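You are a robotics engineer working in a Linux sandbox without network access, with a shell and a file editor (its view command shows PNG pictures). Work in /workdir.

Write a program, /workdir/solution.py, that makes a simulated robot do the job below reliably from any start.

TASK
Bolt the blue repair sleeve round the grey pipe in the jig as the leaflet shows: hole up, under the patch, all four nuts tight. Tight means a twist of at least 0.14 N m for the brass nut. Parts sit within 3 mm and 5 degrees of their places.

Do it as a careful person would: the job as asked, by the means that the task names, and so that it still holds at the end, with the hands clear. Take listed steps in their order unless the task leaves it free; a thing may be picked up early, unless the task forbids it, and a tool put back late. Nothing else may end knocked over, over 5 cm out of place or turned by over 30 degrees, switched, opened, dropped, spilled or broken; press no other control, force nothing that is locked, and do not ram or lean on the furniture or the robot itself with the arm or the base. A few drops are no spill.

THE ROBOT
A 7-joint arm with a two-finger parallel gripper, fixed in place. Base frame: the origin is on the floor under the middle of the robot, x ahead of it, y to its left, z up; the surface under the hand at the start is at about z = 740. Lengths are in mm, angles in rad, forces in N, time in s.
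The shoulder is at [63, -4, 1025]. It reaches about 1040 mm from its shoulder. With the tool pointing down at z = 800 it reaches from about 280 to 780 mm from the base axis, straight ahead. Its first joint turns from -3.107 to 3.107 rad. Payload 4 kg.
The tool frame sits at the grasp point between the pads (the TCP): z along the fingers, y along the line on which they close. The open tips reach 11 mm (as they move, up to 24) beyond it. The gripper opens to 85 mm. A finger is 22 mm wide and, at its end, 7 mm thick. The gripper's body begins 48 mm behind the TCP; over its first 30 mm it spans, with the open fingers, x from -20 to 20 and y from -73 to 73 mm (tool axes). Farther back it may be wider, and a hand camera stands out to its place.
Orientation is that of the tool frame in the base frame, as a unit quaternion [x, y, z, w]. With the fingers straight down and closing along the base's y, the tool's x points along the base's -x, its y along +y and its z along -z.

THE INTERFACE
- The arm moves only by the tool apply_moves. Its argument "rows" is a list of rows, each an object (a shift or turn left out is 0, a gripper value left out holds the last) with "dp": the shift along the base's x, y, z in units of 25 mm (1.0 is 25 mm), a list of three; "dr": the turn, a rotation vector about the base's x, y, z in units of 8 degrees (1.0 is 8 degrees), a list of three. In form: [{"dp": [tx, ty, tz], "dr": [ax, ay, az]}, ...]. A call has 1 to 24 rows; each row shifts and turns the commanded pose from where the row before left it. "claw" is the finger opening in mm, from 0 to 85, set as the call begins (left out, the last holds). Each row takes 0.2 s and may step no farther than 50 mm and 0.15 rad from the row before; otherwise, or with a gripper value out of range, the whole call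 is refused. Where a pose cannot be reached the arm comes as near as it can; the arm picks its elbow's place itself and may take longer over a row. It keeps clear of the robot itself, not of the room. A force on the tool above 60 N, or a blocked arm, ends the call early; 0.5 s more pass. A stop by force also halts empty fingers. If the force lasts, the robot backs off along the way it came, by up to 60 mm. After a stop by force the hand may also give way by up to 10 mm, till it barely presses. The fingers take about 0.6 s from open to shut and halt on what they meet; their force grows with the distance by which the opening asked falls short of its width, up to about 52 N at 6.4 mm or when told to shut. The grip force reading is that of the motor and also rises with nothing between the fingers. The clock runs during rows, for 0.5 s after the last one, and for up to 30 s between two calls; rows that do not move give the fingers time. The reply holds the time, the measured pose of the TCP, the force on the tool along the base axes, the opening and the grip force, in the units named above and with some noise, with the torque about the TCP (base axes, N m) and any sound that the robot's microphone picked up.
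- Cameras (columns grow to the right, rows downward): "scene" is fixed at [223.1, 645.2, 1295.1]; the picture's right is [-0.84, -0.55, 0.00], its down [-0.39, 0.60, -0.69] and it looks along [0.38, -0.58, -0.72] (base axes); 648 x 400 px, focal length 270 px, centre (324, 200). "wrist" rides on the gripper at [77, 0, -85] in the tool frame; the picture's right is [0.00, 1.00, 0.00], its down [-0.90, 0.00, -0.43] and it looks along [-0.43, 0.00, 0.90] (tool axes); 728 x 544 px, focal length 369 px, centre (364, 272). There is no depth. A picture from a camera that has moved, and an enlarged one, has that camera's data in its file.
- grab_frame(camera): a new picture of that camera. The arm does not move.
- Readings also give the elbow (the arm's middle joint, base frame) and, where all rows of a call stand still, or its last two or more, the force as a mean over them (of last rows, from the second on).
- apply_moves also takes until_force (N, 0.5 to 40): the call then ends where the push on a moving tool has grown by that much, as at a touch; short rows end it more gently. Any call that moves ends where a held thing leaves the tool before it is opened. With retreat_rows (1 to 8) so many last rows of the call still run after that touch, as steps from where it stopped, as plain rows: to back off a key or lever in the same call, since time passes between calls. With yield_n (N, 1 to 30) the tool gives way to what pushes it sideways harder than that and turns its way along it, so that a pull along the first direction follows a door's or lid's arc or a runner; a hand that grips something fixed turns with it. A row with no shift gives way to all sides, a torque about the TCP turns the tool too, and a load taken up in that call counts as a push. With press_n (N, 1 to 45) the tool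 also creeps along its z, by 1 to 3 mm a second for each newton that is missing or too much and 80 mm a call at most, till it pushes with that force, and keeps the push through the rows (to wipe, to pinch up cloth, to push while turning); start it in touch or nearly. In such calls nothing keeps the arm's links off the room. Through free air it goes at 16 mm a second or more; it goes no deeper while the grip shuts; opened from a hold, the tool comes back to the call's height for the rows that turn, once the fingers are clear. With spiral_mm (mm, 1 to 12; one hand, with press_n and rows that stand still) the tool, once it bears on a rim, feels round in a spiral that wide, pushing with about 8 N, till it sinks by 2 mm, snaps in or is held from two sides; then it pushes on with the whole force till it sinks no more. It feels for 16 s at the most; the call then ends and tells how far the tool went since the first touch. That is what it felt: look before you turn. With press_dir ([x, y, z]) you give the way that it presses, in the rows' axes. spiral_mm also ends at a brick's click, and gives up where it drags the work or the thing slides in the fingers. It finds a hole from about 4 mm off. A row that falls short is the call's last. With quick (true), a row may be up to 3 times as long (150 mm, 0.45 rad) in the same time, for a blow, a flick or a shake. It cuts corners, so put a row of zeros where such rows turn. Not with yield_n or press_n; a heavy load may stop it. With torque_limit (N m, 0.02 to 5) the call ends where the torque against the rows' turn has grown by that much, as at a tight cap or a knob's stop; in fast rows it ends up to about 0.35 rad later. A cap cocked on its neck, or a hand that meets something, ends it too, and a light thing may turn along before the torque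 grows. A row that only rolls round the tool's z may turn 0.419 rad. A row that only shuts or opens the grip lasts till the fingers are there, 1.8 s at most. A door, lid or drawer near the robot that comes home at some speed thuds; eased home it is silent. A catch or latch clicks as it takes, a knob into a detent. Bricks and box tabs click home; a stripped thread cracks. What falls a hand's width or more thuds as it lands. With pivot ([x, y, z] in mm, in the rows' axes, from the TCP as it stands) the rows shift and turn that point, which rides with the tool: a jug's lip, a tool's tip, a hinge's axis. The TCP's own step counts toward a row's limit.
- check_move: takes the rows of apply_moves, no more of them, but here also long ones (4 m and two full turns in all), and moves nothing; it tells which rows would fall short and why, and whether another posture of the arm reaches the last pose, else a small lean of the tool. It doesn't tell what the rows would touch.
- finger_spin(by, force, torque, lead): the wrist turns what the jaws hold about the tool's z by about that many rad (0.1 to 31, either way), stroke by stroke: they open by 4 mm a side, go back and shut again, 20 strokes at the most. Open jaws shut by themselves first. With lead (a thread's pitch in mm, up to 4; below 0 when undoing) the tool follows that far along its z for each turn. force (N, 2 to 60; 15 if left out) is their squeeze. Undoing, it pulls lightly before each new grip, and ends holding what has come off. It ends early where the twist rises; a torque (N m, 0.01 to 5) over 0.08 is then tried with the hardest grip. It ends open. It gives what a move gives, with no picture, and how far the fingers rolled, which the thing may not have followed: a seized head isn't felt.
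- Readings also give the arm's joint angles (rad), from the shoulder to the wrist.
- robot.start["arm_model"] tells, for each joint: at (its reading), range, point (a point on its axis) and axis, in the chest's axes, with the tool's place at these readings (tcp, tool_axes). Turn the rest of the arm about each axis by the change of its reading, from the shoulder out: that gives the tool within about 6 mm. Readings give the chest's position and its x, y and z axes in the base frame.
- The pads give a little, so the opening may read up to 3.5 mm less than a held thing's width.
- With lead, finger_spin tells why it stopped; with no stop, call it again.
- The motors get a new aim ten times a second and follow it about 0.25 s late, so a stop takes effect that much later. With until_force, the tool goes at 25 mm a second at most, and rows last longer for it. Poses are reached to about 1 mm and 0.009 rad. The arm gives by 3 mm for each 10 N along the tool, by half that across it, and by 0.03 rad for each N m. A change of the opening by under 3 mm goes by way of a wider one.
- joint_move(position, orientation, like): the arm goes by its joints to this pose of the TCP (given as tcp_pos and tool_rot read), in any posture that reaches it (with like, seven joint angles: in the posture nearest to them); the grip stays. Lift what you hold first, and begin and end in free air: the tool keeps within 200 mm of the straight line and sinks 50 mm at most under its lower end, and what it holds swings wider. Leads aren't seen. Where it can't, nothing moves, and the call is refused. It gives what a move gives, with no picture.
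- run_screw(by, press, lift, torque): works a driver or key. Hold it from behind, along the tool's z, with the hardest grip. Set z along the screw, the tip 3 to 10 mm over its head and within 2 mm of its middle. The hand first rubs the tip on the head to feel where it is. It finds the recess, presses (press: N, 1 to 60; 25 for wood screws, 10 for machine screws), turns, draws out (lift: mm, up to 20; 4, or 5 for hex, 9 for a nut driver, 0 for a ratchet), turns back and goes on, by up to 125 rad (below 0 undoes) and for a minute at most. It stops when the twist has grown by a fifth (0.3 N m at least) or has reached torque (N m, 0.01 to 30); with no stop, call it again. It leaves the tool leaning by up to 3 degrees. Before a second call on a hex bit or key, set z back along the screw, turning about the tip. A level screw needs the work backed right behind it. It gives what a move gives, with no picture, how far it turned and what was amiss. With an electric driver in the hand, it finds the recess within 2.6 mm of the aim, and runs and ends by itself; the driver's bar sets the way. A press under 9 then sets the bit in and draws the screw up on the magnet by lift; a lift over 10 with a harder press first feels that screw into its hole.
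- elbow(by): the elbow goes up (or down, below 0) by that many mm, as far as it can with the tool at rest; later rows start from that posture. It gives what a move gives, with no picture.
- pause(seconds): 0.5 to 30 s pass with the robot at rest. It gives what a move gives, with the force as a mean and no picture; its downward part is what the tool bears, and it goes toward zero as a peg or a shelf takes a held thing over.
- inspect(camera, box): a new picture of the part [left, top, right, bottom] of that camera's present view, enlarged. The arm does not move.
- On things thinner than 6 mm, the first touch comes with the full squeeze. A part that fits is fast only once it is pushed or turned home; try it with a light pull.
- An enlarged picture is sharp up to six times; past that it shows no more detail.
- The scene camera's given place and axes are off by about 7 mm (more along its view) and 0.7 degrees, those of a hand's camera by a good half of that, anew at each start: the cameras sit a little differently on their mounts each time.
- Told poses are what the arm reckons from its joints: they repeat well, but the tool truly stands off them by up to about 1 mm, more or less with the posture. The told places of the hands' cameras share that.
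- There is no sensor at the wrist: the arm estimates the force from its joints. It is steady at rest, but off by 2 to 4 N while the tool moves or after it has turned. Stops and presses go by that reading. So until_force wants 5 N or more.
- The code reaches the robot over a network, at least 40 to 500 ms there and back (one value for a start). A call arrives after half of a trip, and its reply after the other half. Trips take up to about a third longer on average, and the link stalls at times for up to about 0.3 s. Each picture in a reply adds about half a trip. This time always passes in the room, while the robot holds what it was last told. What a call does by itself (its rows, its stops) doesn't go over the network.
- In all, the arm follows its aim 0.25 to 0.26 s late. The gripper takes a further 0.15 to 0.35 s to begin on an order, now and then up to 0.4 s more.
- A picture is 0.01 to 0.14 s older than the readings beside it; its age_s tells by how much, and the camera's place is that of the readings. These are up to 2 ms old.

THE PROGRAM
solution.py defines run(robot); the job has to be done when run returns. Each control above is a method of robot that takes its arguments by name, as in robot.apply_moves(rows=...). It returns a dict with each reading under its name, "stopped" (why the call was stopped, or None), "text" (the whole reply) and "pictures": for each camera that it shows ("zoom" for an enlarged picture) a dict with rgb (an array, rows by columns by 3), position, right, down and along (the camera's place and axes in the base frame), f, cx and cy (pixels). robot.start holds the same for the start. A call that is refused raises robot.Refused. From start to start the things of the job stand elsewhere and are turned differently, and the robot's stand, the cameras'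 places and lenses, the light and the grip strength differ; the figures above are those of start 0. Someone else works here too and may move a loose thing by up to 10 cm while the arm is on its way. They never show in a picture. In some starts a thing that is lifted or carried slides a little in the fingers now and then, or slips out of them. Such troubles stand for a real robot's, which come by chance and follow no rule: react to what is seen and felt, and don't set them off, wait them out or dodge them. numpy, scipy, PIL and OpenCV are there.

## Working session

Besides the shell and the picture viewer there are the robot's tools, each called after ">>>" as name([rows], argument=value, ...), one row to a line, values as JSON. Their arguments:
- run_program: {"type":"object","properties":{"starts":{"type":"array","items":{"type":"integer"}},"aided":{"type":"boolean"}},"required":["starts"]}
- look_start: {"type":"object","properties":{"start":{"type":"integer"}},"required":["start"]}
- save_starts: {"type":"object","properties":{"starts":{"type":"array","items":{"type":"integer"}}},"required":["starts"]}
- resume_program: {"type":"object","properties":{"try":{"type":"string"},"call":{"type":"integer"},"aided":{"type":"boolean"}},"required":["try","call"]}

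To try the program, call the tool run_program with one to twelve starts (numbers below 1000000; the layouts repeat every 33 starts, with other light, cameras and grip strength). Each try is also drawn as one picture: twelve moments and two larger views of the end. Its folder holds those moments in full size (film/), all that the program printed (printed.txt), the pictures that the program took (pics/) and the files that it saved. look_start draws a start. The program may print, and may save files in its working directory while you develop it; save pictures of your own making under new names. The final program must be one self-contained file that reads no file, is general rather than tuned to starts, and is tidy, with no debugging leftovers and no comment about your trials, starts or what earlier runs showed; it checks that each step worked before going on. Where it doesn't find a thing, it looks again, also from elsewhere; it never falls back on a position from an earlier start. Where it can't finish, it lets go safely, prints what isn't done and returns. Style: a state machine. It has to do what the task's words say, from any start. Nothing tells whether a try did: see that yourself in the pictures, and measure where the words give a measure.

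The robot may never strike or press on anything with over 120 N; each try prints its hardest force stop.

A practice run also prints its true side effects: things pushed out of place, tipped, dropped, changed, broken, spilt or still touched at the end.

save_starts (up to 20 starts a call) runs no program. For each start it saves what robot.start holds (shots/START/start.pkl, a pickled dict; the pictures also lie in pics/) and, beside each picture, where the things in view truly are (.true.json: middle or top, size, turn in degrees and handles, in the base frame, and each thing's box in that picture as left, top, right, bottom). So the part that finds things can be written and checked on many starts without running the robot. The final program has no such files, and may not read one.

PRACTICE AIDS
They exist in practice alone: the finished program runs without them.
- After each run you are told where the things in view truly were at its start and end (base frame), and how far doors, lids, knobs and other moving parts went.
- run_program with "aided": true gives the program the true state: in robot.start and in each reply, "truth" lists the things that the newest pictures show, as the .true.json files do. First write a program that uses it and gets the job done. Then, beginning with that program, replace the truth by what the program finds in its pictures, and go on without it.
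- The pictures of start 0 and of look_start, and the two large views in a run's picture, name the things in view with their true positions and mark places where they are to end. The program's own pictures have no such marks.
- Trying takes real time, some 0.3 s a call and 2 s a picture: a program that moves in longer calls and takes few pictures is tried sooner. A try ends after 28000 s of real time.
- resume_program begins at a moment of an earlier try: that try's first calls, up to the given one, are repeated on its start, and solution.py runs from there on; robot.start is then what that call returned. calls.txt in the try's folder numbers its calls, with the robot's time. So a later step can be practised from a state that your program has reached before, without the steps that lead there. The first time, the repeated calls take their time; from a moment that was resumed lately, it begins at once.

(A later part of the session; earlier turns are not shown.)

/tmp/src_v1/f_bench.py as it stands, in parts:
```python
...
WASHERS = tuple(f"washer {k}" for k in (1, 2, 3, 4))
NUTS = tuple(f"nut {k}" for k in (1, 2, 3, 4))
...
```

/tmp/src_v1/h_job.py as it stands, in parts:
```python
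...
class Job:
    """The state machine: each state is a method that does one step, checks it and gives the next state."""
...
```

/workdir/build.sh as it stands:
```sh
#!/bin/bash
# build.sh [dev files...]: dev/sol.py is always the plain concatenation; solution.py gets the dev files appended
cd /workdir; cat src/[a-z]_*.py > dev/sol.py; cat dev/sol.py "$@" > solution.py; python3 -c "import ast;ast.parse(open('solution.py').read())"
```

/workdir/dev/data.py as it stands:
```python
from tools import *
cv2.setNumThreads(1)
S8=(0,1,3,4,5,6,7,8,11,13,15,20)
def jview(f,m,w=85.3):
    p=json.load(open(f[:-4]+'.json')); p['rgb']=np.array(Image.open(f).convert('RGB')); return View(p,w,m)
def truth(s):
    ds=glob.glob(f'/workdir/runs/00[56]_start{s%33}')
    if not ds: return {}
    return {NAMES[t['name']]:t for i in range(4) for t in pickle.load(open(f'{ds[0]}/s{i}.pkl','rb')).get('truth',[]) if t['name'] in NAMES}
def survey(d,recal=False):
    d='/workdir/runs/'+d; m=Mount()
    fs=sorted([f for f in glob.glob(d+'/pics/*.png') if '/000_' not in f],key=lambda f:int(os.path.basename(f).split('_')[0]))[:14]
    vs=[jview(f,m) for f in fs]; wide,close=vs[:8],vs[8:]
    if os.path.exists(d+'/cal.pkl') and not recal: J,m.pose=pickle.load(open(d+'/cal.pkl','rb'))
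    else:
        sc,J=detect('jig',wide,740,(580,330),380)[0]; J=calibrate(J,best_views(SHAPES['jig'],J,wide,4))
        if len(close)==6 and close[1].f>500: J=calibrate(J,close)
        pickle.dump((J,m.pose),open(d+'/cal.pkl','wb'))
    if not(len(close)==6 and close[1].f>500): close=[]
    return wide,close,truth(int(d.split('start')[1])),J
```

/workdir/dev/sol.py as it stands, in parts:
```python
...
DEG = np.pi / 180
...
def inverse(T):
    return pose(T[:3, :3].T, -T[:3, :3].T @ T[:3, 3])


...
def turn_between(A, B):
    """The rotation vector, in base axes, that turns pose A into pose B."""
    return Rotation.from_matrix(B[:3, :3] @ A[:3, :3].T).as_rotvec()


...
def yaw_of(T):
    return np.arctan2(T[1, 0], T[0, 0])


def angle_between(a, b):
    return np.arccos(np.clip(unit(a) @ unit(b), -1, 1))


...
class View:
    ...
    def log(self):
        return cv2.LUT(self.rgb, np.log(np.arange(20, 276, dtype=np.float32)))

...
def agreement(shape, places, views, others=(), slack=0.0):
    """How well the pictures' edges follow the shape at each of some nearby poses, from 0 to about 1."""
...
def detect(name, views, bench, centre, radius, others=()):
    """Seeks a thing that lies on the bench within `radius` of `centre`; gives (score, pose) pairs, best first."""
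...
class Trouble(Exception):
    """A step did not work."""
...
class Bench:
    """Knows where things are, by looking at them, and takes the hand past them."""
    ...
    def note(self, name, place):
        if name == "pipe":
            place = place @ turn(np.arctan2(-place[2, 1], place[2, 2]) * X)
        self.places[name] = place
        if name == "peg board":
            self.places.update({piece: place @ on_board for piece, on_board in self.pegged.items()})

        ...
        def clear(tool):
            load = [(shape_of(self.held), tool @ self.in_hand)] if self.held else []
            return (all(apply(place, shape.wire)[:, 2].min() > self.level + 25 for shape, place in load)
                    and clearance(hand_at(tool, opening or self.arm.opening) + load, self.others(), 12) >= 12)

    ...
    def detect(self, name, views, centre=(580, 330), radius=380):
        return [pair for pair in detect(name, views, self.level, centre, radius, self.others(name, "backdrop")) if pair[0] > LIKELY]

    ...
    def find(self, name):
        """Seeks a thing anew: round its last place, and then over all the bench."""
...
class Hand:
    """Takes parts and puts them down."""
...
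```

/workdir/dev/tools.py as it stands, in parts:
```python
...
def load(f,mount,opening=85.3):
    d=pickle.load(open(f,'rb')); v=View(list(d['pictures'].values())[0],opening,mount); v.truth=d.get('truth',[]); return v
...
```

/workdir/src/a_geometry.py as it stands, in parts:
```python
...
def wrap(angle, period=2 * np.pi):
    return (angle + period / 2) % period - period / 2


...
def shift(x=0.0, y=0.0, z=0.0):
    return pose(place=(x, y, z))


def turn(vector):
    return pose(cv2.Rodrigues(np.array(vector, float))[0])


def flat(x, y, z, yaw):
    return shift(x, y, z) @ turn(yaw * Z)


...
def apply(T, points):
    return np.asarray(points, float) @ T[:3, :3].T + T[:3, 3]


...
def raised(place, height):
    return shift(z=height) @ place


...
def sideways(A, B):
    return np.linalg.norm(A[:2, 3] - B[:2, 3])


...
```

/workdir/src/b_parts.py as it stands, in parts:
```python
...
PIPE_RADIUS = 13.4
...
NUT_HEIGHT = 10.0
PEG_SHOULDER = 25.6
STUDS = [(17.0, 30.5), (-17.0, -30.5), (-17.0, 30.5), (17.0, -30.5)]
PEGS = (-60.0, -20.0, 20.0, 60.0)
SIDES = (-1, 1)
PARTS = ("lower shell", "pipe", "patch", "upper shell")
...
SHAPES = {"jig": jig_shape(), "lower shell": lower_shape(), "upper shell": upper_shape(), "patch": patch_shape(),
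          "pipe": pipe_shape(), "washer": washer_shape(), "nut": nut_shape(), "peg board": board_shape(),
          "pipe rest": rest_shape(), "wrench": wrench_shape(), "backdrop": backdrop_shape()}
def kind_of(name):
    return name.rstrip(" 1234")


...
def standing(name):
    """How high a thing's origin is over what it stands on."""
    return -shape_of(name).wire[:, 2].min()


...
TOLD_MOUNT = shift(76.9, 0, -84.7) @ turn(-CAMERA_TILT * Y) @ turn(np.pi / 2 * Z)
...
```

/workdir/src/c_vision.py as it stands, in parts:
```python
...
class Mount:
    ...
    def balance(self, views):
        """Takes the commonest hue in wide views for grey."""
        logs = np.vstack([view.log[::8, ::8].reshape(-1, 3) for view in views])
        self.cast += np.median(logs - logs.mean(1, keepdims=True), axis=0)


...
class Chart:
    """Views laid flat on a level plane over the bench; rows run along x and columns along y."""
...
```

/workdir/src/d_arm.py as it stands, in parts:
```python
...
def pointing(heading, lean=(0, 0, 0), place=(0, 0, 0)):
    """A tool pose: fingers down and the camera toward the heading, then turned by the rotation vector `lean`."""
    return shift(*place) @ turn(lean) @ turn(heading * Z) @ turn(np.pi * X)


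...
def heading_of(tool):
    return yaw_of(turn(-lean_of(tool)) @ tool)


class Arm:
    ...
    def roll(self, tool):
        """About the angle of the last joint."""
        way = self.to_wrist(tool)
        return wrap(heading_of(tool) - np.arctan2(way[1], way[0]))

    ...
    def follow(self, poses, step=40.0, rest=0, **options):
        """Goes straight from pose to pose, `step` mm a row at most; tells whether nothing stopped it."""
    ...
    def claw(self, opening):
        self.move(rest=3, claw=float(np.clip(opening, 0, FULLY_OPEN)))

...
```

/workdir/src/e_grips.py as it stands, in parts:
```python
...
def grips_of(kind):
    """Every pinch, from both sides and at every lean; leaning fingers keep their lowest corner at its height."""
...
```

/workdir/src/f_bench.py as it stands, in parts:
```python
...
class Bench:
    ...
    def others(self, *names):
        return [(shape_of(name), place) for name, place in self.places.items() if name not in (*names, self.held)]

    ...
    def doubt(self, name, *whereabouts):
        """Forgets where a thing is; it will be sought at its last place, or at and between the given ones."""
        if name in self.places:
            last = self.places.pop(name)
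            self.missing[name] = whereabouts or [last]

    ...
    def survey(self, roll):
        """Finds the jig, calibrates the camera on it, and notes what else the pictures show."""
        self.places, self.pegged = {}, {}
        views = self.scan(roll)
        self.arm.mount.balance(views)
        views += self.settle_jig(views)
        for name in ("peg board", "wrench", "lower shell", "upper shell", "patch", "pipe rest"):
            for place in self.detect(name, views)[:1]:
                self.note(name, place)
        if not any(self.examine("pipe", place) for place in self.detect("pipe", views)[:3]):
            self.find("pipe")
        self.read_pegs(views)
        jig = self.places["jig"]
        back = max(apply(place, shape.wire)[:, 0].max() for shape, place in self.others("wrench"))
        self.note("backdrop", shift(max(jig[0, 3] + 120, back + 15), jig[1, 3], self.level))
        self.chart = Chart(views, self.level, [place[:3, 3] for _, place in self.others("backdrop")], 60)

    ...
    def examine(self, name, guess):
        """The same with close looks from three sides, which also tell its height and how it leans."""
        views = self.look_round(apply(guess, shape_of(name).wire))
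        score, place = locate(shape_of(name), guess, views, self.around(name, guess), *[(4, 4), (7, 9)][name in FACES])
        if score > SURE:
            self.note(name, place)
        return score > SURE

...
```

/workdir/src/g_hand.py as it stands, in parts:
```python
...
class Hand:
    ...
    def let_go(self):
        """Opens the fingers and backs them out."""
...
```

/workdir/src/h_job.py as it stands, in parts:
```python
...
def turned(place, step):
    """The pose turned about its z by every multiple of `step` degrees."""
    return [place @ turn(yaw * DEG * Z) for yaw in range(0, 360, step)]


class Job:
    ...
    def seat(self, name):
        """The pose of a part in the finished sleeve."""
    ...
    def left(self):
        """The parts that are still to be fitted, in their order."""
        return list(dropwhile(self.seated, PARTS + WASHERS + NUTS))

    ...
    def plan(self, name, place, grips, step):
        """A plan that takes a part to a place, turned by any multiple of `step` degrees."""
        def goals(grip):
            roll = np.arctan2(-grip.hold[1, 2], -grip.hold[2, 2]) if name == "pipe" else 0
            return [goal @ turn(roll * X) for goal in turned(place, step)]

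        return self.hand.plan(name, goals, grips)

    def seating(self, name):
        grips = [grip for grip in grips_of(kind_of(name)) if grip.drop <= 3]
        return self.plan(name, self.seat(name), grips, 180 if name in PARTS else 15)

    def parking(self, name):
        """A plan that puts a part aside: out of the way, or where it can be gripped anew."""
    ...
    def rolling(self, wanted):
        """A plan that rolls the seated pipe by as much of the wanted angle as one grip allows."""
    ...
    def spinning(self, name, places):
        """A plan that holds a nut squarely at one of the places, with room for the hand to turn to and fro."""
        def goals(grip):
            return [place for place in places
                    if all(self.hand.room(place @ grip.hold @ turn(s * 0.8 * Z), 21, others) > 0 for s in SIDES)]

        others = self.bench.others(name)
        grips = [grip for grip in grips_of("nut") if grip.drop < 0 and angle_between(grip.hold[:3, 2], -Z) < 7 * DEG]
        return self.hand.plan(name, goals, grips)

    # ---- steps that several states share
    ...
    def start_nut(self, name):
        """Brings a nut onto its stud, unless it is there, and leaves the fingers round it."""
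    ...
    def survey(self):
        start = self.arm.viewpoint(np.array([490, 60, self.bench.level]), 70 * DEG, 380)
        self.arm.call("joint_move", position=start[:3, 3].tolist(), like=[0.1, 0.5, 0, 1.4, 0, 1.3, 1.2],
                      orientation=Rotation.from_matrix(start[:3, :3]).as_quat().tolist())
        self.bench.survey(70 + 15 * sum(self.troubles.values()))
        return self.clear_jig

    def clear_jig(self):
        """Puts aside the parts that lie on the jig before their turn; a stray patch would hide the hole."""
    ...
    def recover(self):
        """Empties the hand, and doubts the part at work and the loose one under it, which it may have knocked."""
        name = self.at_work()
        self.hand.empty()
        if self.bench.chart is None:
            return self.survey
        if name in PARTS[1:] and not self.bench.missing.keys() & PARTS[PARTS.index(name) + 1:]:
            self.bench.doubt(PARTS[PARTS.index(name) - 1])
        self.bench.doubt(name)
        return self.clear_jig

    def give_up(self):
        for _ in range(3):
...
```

View /workdir/start0/pics/000_scene.png

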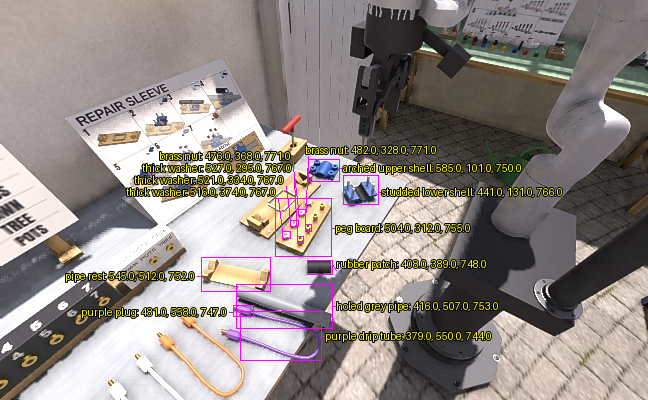

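```bash
cd /workdir && python3 - <<'E'
import re
p='src/b_parts.py'; s=open(p).read()
s=s.replace("PEG_SHOULDER = 25.6\n","PEG_SHOULDER = 25.6\nREST_HEIGHT = 8.5 + PIPE_RADIUS * np.sqrt(2)\n")
open(p,'w').write(s)
p='src/h_job.py'; s=open(p).read()
old=s[s.index("        if name in PARTS[1:] and not self.bench.missing.keys()"):s.index("        return self.clear_jig\n\n    def give_up")]
s=s.replace(old,'''        self.bench.doubt(name)
        if name in PARTS[1:] and sideways(self.bench.find(name), self.seat(name)) > 50:
            self.bench.doubt(PARTS[PARTS.index(name) - 1])
''')
open(p,'w').write(s)
E
cat > dev/hooks2.py <<'E'

# ---- tracing of the real program (dev only); goes after hooks.py
STATE={'fits':[],'notes':[]}
JOB=[None]
def _wrap(cls,name,post=None,pre=None):
    f=getattr(cls,name) if cls else globals()[name]
    def g(*a,**k):
        if pre: pre(*a,**k)
        t=time.process_time(); o=f(*a,**k)
        if post: post(o,time.process_time()-t,*a,**k)
        return o
    g.__name__=name
    if cls: setattr(cls,name,g)
    else: globals()[name]=g
def ps(T): return f'[{T[0,3]:.1f} {T[1,3]:.1f} {T[2,3]:.1f}] yaw {yaw_of(T)/DEG:.1f} tilt {angle_between(T[:3,2],Z)/DEG:.1f}'
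TN={'studded lower shell':'lower shell','arched upper shell':'upper shell','rubber patch':'patch','holed grey pipe':'pipe','peg board':'peg board','pipe rest':'pipe rest','wrench block':'wrench','thick washer':'washer','brass nut':'nut'}
def tru(name,T,truth=None):
    c=[t for t in (JOB[0].arm.robot.truth if truth is None else truth) if TN.get(t['name'])==kind_of(name)]
    if not c: return ''
    t=min(c,key=lambda t:np.linalg.norm(T[:2,3]-t['centre'][:2])); return f"truth {t['centre']} {t['yaw']:.0f} tilt {t['tilt']} d={np.linalg.norm(T[:2,3]-t['centre'][:2]):.1f}"
def _init(o,t,s,r): JOB[0]=s
_wrap(Job,'__init__',_init)
def _look(o,t,s,*a,**k): o.n=s.robot.n; o.truth=s.robot.truth; STATE['last']=o.n
_wrap(Arm,'look',_look)
def _rec(o,t,shape,guess,views,*a,**k): STATE['rec']=(o,[v.n for v in views]); STATE['scores'].append(o[0])
STATE['scores']=[]
_wrap(None,'recognise',_rec); _wrap(None,'locate',_rec)
def _conf(tag):
    def f(o,t,s,name,guess,*a,**k):
        (sc,T),ns=STATE['rec']; STATE['fits'].append((ns,name,T,sc))
        log(f'{tag} {name} {o} {sc:.2f} {ps(T)} off {(T-guess)[:3,3]} {tru(name,T)} #{ns[-1]} {t:.1f}s')
    return f
_wrap(Bench,'confirm',_conf('CONFIRM')); _wrap(Bench,'examine',_conf('EXAMINE'))
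_ch=Hand.check_hold
def _check(h):
    s=h.bench; H=s.in_hand; t=time.process_time(); STATE['scores']=[]
    try: o=_ch(h)
    except Trouble:
        (sc,T),ns=STATE['rec']; STATE['fits'].append((ns,s.held,T,sc)); log(f'HOLD-FAIL {s.held} {np.array(STATE["scores"])} {tru(s.held,T)} #{ns[-1]}'); raise
    (sc,T),ns=STATE['rec']; STATE['fits'].append((ns,s.held,o,sc))
    log(f'HOLD {s.held} {np.array(STATE["scores"])} moved {(s.in_hand-H)[:3,3]} {turn_between(H,s.in_hand)/DEG} {ps(o)} {tru(s.held,o)} #{ns[-1]} {time.process_time()-t:.1f}s'); return o
Hand.check_hold=_check
def _gen(n):
    f=globals()[n]
    def g(*a,**k):
        for o in f(*a,**k): STATE['det'].append(round(float(o[0]),2)); yield o
    globals()[n]=g
_gen('detect_large'); _gen('detect_small')
def _det(o,t,s,name,views,*a,**k):
    truth=[x for v in views for x in v.truth]
    log(f'DETECT {name} {sorted(STATE["det"])[::-1][:4]} '+(f'{ps(o[0])} {tru(name,o[0],truth)}' if o else 'NONE')+f' {t:.1f}s')
_wrap(Bench,'detect',_det,lambda *a,**k:STATE.update(det=[]))
def _cal(o,t,jig,views,*a):
    e=inverse(TOLD_MOUNT)@views[0].mount.pose; log(f'CAL {ps(o)} {agreement(SHAPES["jig"],[o],views)[0]:.2f} mount {e[:3,3]} {turn_between(np.eye(4),e)/DEG} {t:.1f}s')
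_wrap(None,'calibrate',_cal)
def _plan(o,t,s,name,*a,**k):
    log(f'PLAN {name} {t:.1f}s '+('NONE' if o is None else f'hold {o[0].hold[:3,3]} z {o[0].hold[:3,2]} w {o[0].width} op {o[0].opening} cost {o[0].cost:.0f} goal {ps(o[1])}'))
_wrap(Hand,'plan',_plan)
_wrap(None,'hole_roll',lambda o,t,pipe,*a:log('ROLL',None if o is None else round(o/DEG,1),tru('pipe',pipe)))
_wrap(Job,'screw',lambda o,t,s,name:log('SCREWED',name,o))
def _snap(s,tag):
    b=s.bench; STATE['notes'].append((tag,s.arm.robot.n,dict(places=dict(b.places),pegged=dict(b.pegged),missing=dict(b.missing),level=b.level),dict(aim=s.arm.aim,bias=s.arm.bias,looks=s.arm.looks),list(s.untried)))
    STATE.update(mount=s.arm.mount.pose,cast=s.arm.mount.cast,places=b.places,level=b.level); pickle.dump({**STATE,'rec':None},open('state.pkl','wb'))
    if b.chart is not None and not os.path.exists('chart.pkl'): pickle.dump(b.chart.__dict__,open('chart.pkl','wb'))
import os
for _n in ('survey','clear_jig','lower_shell','pipe','hole_up','patch','upper_shell','washers','nuts','tighten','finish','recover','give_up'):
    if hasattr(Job,_n): _wrap(Job,_n,pre=lambda s,_n=_n:(log('=====',_n,s.arm.reading['clock'],'#%d'%s.arm.robot.n),_snap(s,_n)))
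_ti=Trouble.__init__
def _tr(s,m): _ti(s,m); log('TROUBLE',m)
Trouble.__init__=_tr
_run2=run
def run(robot):
    import resource
    _run2(robot); j=JOB[0]; _snap(j,'end'); log('END',j.left(),'cpu',round(time.process_time()),'MB',resource.getrusage(0).ru_maxrss//1024)
E
python3 - <<'E'
p='/workdir/dev/data.py'; s=open(p).read()
s=s.replace("    vs=[jview(f,m) for f in fs]; wide,close=vs[:8],vs[8:]\n","    vs=[jview(f,m) for f in fs]; wide,close=vs[:8],vs[8:]; m.balance(wide)\n")
s=s.replace("sc,J=detect('jig',wide,740,(580,330),380)[0]; J=","J=Bench(None).detect('jig',wide,least=0.1)[0]; J=")
open(p,'w').write(s)
E
cat > dev/t_all.py <<'E'
from data import *
import sol,resource
SC=[]
for n in ('detect_large','detect_small'):
    def mk(f):
        def g(*a):
            for o in f(*a): SC.append(round(float(o[0]),2)); yield o
        return g
    setattr(sol,n,mk(getattr(sol,n)))
for s in map(int,sys.argv[1:]):
    t0=time.time(); wide,close,tr,J=survey(f'008_start{s}',True); vs=wide+close[::2]
    b=Bench(None); b.level=J[2,3]; b.places['jig']=J; out=f'{s} jig {J[:3,3]} {sorted(SC)[::-1][:2]} {time.time()-t0:.0f}s'
    for n in ("peg board", "wrench", "lower shell", "upper shell", "patch", "pipe rest",'pipe'):
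        SC.clear(); t0=time.time(); f=b.detect(n,vs)
        if f: b.note(n,f[0])
        d=np.linalg.norm(f[0][:2,3]-tr[n]['centre'][:2]) if f and n in tr else -1
        out+=f' | {n[:6]} {sorted(SC)[::-1][:2]} d{d:.1f} {time.time()-t0:.0f}s'
    print(out,resource.getrusage(0).ru_maxrss//1024,flush=True)
E
./build.sh && cd dev && export OMP_NUM_THREADS=1 OPENBLAS_NUM_THREADS=1 && (python3 t_all.py 0 1 3 4 5 6 > o1.txt 2>&1 & python3 t_all.py 7 8 11 13 15 20 > o2.txt 2>&1; wait; cat o1.txt o2.txt)
```

```text
0 jig [605.36 279.31 740.47] [0.45, 0.1] 5s | peg bo [0.5, 0.26] d1.2 3s | wrench [0.64] d1.7 1s | lower  [0.52] d0.7 1s | upper  [0.58] d0.8 1s | patch [0.64, 0.26] d0.6 2s | pipe r [0.41, 0.12] d0.5 4s | pipe [0.47, 0.3] d0.8 12s 201
1 jig [554.97 229.1  739.83] [0.47, 0.32] 5s | peg bo [0.51] d0.9 1s | wrench [0.69] d0.7 1s | lower  [0.54] d0.6 1s | upper  [0.57] d1.1 1s | patch [0.68] d1.6 1s | pipe r [0.39, 0.22] d1.0 4s | pipe [0.42, 0.42] d1.5 12s 232
3 jig [705.47 279.51 739.77] [0.42, 0.42] 5s | peg bo [0.61] d0.9 1s | wrench [0.67] d0.4 1s | lower  [0.54] d0.9 1s | upper  [0.55] d0.8 1s | patch [0.67] d0.7 1s | pipe r [0.41, 0.24] d1.4 3s | pipe [0.48, 0.48] d1.2 13s 234
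4 jig [653.69 280.63 740.23] [0.48, 0.48] 5s | peg bo [0.55] d1.7 1s | wrench [0.64] d1.2 1s | lower  [0.56] d0.9 1s | upper  [0.6] d1.3 1s | patch [0.69] d1.4 1s | pipe r [0.35, 0.32] d2.6 4s | pipe [0.39, 0.33] d1.4 13s 236
5 jig [705.09 228.41 740.12] [0.4, 0.39] 5s | peg bo [0.53] d2.6 1s | wrench [0.68] d1.5 1s | lower  [0.52] d1.1 1s | upper  [0.6] d1.2 1s | patch [0.54] d1.7 1s | pipe r [0.38, 0.23] d0.9 3s | pipe [0.43, 0.43] d2.5 12s 237
6 jig [656.1  280.68 740.41] [0.43, 0.43] 5s | peg bo [0.53] d1.8 1s | wrench [0.67] d1.1 1s | lower  [0.48, 0.44] d1.0 12s | upper  [0.56] d1.7 1s | patch [0.63] d1.4 1s | pipe r [0.37, 0.25] d1.6 3s | pipe [0.39, 0.38] d4.5 11s 237
7 jig [654.63 379.71 740.18] [0.36, 0.08] 5s | peg bo [0.58] d0.7 1s | wrench [0.62] d0.6 1s | lower  [0.51] d0.3 1s | upper  [0.54] d0.3 1s | patch [0.26, 0.23] d377.8 6s | pipe r [0.38, 0.15] d1.4 4s | pipe [0.44, 0.32] d1.0 12s 201
8 jig [554.39 229.94 739.79] [0.44, 0.32] 4s | peg bo [0.57] d1.7 1s | wrench [0.63] d0.4 1s | lower  [0.53] d1.0 1s | upper  [0.46, 0.45] d0.8 12s | patch [0.67] d0.3 1s | pipe r [0.41, 0.22] d0.7 4s | pipe [0.49, 0.23] d0.8 12s 228
11 jig [555.12 180.29 739.61] [0.52, 0.49] 3s | peg bo [0.55] d1.8 1s | wrench [0.69] d0.4 1s | lower  [0.45, 0.12] d0.4 11s | upper  [0.56] d0.7 1s | patch [0.71] d0.3 1s | pipe r [0.24, 0.21] d-1.0 4s | pipe [0.48, 0.48] d0.2 12s 228
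13 jig [606.64 280.95 740.27] [0.48, 0.48] 5s | peg bo [0.54] d2.2 1s | wrench [0.66] d2.5 1s | lower  [0.48, 0.44] d2.5 11s | upper  [0.55] d2.5 1s | patch [0.67] d2.2 1s | pipe r [0.4, 0.22] d2.9 3s | pipe [0.49, 0.49] d2.2 13s 234
15 jig [653.97 328.28 740.04] [0.49, 0.49] 5s | peg bo [0.46, 0.35] d3.4 3s | wrench [0.62] d1.5 1s | lower  [0.55] d2.6 1s | upper  [0.58] d2.5 1s | patch [0.67] d3.2 1s | pipe r [0.37, 0.27] d2.3 3s | pipe [0.53, 0.36] d1.8 6s 234
20 jig [704.08 229.94 739.15] [0.53, 0.36] 4s | peg bo [0.59] d1.5 1s | wrench [0.54] d0.8 1s | lower  [0.33, 0.18] d1.0 10s | upper  [0.49, 0.49] d0.7 10s | patch [0.61] d1.2 1s | pipe r [0.33, 0.23] d2.1 3s | pipe [0.44, 0.33] d0.9 10s 234
```

```bash
cd /workdir && python3 - <<'E'
p='src/f_bench.py'; s=open(p).read()
old='''        if not any(self.examine("pipe", place) for place in self.detect("pipe", views)[:3]):
            self.find("pipe")
'''
s=s.replace('''        for name in ("peg board", "wrench", "lower shell", "upper shell", "patch", "pipe rest"):
''','''        for name in ("peg board", "wrench", "pipe rest"):
''').replace(old,'''        for name in ("lower shell", "upper shell", "pipe", "patch"):
            any(self.examine(name, place) for place in self.detect(name, views)[:3])
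        self.find("pipe")
''')
open(p,'w').write(s)
E
cat > dev/t_plan.py <<'E'
from data import *
# offline planning on the true layouts
J={0:(605,280),1:(555,230),2:(655,230),3:(705,280),4:(655,280),5:(705,230),6:(655,280),7:(655,380),8:(555,230),9:(555,330),10:(605,380),11:(555,180),12:(655,330),13:(605,280),14:(655,280),15:(655,330),18:(655,230),19:(655,230),20:(705,230)}
class R: Refused=KeyError
def world(s):
    r=R(); r.start=pickle.load(open(f'/workdir/shots/{s}/start.pkl','rb')); job=Job(r); b=job.bench
    th=truth(s)
    b.places['jig']=flat(*J[s],740,np.pi/2)
    for n,t in th.items():
        if n!='leaflet': b.places[n]=flat(*t['centre'][:2],max(753.4,t['centre'][2]) if n=='pipe' else 740+standing(n),t['yaw']*DEG)
    for w,n,x in zip(WASHERS,NUTS,PEGS): b.pegged[w]=flat(x,20,PEG_SHOULDER+1.5,np.pi/2); b.pegged[n]=flat(x,-20,PEG_SHOULDER+5,np.pi/2)
    b.note('peg board',b.places['peg board'])
    back=max(apply(place, shape.wire)[:, 0].max() for shape, place in b.others("wrench")); b.note('backdrop',shift(max(J[s][0]+120,back+15),J[s][1],740))
    if s in S8:
        wide,close,tr,_=survey(f'008_start{s}'); b.chart=Chart(wide+close[::2],740,[place[:3, 3] for _, place in b.others("backdrop")], 60)
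    job.arm.aim=pointing(1.5,place=(500,200,900))
    return job,b
def desc(p): return 'NONE' if p is None else f'c{p[0].cost:.0f} w{p[0].width} op{p[0].opening} lean{angle_between(p[0].hold[:3,2],-Z)/DEG:.0f}'
if __name__=='__main__':
  for s in map(int,sys.argv[1:]):
    job,b=world(s); out=f'{s}'
    def show(n,f):
        global out
        t=time.time(); p=f(); t=time.time()-t
        if p is None or p[0].cost>0 or t>1.5 or n=='park': out+=f' | {n} {desc(p)} {t:.1f}s'
        return p
    if s in (8,13,20): p=show('park',lambda:job.parking('pipe')); b.note('pipe',p[1]); out+=f' at {p[1][:3,3]}'
    if s==18: b.note('pipe',b.places['pipe rest']@shift(20,0,REST_HEIGHT))
    for n in PARTS+WASHERS+NUTS:
        seat=job.seat(n); f=(lambda:job.spinning(n,turned(raised(seat,THREAD),15))) if n in NUTS else lambda:job.seating(n)
        p=show(n,f)
        if p is None and b.chart:
            p=show('park',lambda:job.parking(n))
            if p: b.note(n,p[1]); out+=f' at {p[1][:2,3]}'; show(n,f)
        b.pegged.pop(n,None); b.note(n,seat)
        if n=='pipe': 
            for w in (3,-3): p=job.rolling(w); out+=f' roll {turn_between(seat,p[1])@seat[:3,0]/DEG if p else 0:.0f}'
    for n in NUTS: show('re-'+n,lambda:job.spinning(n,[b.places[n]]))
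    print(out,flush=True)
E
./build.sh && cd dev && export OMP_NUM_THREADS=1 OPENBLAS_NUM_THREADS=1 && (python3 t_plan.py 0 1 2 3 4 5 6 9 10 12 > o1.txt 2>&1 & python3 t_plan.py 7 8 11 13 14 15 18 19 20 > o2.txt 2>&1; wait; cat o1.txt o2.txt)
```

```text
0 roll 70 roll -80 | re-nut 1 c8 w13 op21 lean4 0.1s | re-nut 2 c8 w13 op21 lean4 0.1s | re-nut 3 c8 w13 op21 lean4 0.1s | re-nut 4 c8 w13 op21 lean4 0.1s
1 roll 80 roll -80 | upper shell c10 w60 op68 lean0 0.0s | re-nut 1 c8 w13 op21 lean4 0.1s | re-nut 2 c8 w13 op21 lean4 0.1s | re-nut 3 c8 w13 op21 lean4 0.1s | re-nut 4 c8 w13 op21 lean4 0.1s
2 roll 60 roll -70 | re-nut 1 c8 w13 op21 lean4 0.1s | re-nut 2 c8 w13 op21 lean4 0.1s | re-nut 3 c8 w13 op21 lean4 0.1s | re-nut 4 c8 w13 op21 lean4 0.1s
3 roll 50 roll -60 | patch c61 w32 op36.5 lean20 0.1s | upper shell c4 w76.3 op84.3 lean2 0.0s | washer 2 c4 w18.5 op26.5 lean2 0.2s | washer 4 c8 w18.5 op26.5 lean4 0.7s | nut 2 c4 w13 op21 lean2 0.1s | nut 4 c8 w13 op21 lean4 0.2s | re-nut 1 c8 w13 op21 lean4 0.1s | re-nut 2 c8 w13 op21 lean4 0.0s | re-nut 3 c8 w13 op21 lean4 0.1s | re-nut 4 c8 w13 op21 lean4 0.0s
4 | pipe c5 w26.8 op34.8 lean15 0.7s roll 60 roll -70 | patch c32 w32 op40 lean9 0.1s | re-nut 1 c8 w13 op21 lean4 0.1s | re-nut 2 c8 w13 op21 lean4 0.1s | re-nut 3 c8 w13 op21 lean4 0.1s | re-nut 4 c8 w13 op21 lean4 0.1s
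5 roll 50 roll -70 | upper shell c32 w80.6 op85.0 lean9 0.0s | nut 4 c4 w13 op21 lean2 0.2s | re-nut 1 c8 w13 op21 lean4 0.1s | re-nut 2 c8 w13 op21 lean4 0.1s | re-nut 3 c8 w13 op21 lean4 0.1s | re-nut 4 c8 w13 op21 lean4 0.1s
6 | pipe c13 w26.8 op31.3 lean5 3.7s roll 60 roll -70 | re-nut 1 c8 w13 op21 lean4 0.1s | re-nut 2 c8 w13 op21 lean4 0.1s | re-nut 3 c8 w13 op21 lean4 0.1s | re-nut 4 c8 w13 op21 lean4 0.1s
9 roll 70 roll -80 | re-nut 1 c8 w13 op21 lean4 0.1s | re-nut 2 c8 w13 op21 lean4 0.1s | re-nut 3 c8 w13 op21 lean4 0.1s | re-nut 4 c8 w13 op21 lean4 0.1s
10 | pipe c5 w26.8 op34.8 lean15 0.7s roll 60 roll -60 | re-nut 1 c8 w13 op21 lean4 0.1s | re-nut 2 c8 w13 op21 lean4 0.1s | re-nut 3 c8 w13 op21 lean4 0.1s | re-nut 4 c8 w13 op21 lean4 0.1s
12 roll 50 roll -70 | re-nut 1 c8 w13 op21 lean4 0.1s | re-nut 2 c8 w13 op21 lean4 0.1s | re-nut 3 c8 w13 op21 lean4 0.1s | re-nut 4 c8 w13 op21 lean4 0.1s
7 roll 50 roll -60 | washer 2 c4 w18.5 op26.5 lean2 0.3s | washer 4 c8 w18.5 op26.5 lean4 0.7s | nut 2 c4 w13 op21 lean2 0.2s | nut 4 c8 w13 op21 lean4 0.2s | re-nut 1 c8 w13 op21 lean4 0.1s | re-nut 2 c8 w13 op21 lean4 0.1s | re-nut 3 c8 w13 op21 lean4 0.1s | re-nut 4 c8 w13 op21 lean4 0.0s
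8 | park c0 w26.8 op34.8 lean0 0.8s at [540.   430.   767.45] roll 80 roll -80 | re-nut 1 c8 w13 op21 lean4 0.1s | re-nut 2 c8 w13 op21 lean4 0.1s | re-nut 3 c8 w13 op21 lean4 0.1s | re-nut 4 c8 w13 op21 lean4 0.1s
11 roll 80 roll -80 | re-nut 1 c8 w13 op21 lean4 0.1s | re-nut 2 c8 w13 op21 lean4 0.1s | re-nut 3 c8 w13 op21 lean4 0.1s | re-nut 4 c8 w13 op21 lean4 0.1s
13 | park c3 w26.8 op34.8 lean0 1.0s at [590.   480.   767.45] | pipe c3 w26.8 op34.8 lean0 0.7s roll 70 roll -80 | re-nut 1 c8 w13 op21 lean4 0.1s | re-nut 2 c8 w13 op21 lean4 0.1s | re-nut 3 c8 w13 op21 lean4 0.1s | re-nut 4 c8 w13 op21 lean4 0.1s
14 | pipe c1 w26.8 op34.8 lean0 0.7s roll 60 roll -70 | re-nut 1 c8 w13 op21 lean4 0.1s | re-nut 2 c8 w13 op21 lean4 0.1s | re-nut 3 c8 w13 op21 lean4 0.1s | re-nut 4 c8 w13 op21 lean4 0.1s
15 | pipe c2 w26.8 op34.8 lean5 0.7s roll 50 roll -70 | patch NONE 0.1s | park c100 w56 op64 lean45 0.2s at [431. 430.] | re-nut 1 c8 w13 op21 lean4 0.1s | re-nut 2 c8 w13 op21 lean4 0.1s | re-nut 3 c8 w13 op21 lean4 0.1s | re-nut 4 c8 w13 op21 lean4 0.1s
18 roll 60 roll -70 | re-nut 1 c8 w13 op21 lean4 0.1s | re-nut 2 c8 w13 op21 lean4 0.1s | re-nut 3 c8 w13 op21 lean4 0.1s | re-nut 4 c8 w13 op21 lean4 0.1s
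19 roll 60 roll -70 | re-nut 1 c8 w13 op21 lean4 0.1s | re-nut 2 c8 w13 op21 lean4 0.1s | re-nut 3 c8 w13 op21 lean4 0.1s | re-nut 4 c8 w13 op21 lean4 0.1s
20 | park c3 w26.8 op34.8 lean0 1.0s at [690.   430.   767.45] | pipe c3 w26.8 op34.8 lean0 0.7s roll 50 roll -70 | nut 4 c4 w13 op21 lean2 0.1s | re-nut 1 c8 w13 op21 lean4 0.1s | re-nut 2 c8 w13 op21 lean4 0.1s | re-nut 3 c8 w13 op21 lean4 0.1s | re-nut 4 c8 w13 op21 lean4 0.1s
```

```bash
cd /workdir && python3 - <<'E'
p='src/h_job.py'; s=open(p).read()
s=s.replace('''        grips = [grip for grip in grips_of("nut") if grip.drop < 0 and angle_between(grip.hold[:3, 2], -Z) < 7 * DEG]
        return self.hand.plan(name, goals, grips)
''','''        grips = [grip for grip in grips_of("nut") if grip.drop < 0 and angle_between(grip.hold[:3, 2], -Z) < 7 * DEG]
        return self.hand.plan(name, goals, [grip._replace(cost=5 * grip.cost) for grip in grips])
''')
open(p,'w').write(s)
E
cat > dev/x3.py <<'E'

# dev: after the job, measure how tight the nuts are
_fin=Job.finish
def finish(s):
    arm=s.arm
    for name,cap in (('nut 1',0.4),('nut 3',3.0 if abs(s.bench.places['jig'][0,3]-555)<10 and s.bench.places['jig'][1,3]<200 else 0.4)):
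        s.start_nut(name); arm.claw(0); h0=heading_of(arm.tool); t0=arm.reading['wrist_torque'][2]; curve=[]
        for k in range(40):
            arm.follow([arm.aim@turn((0.012 if k<12 else 0.05)*Z)],rest=2)
            t=arm.reading['wrist_torque'][2]-t0; curve.append((round(float(wrap(h0-heading_of(arm.tool))),3),round(float(t),3)))
            if abs(t)>cap or abs(arm.roll(arm.tool))>2.9: break
        log('TORQUE',name,curve)
        s.hand.let_go()
    return _fin(s)
Job.finish=finish
E
./build.sh dev/hooks.py dev/x3.py dev/hooks2.py && cd dev && python3 t_plan.py 3
```

```text
3 roll 50 roll -60 | patch c61 w32 op36.5 lean20 0.1s | upper shell c4 w76.3 op84.3 lean2 0.1s | washer 2 c4 w18.5 op26.5 lean2 0.2s | washer 4 c8 w18.5 op26.5 lean4 0.6s | nut 2 c20 w13 op21 lean2 0.1s | nut 4 c40 w13 op21 lean4 0.2s | re-nut 2 c20 w13 op21 lean2 0.0s | re-nut 4 c40 w13 op21 lean4 0.0s
```

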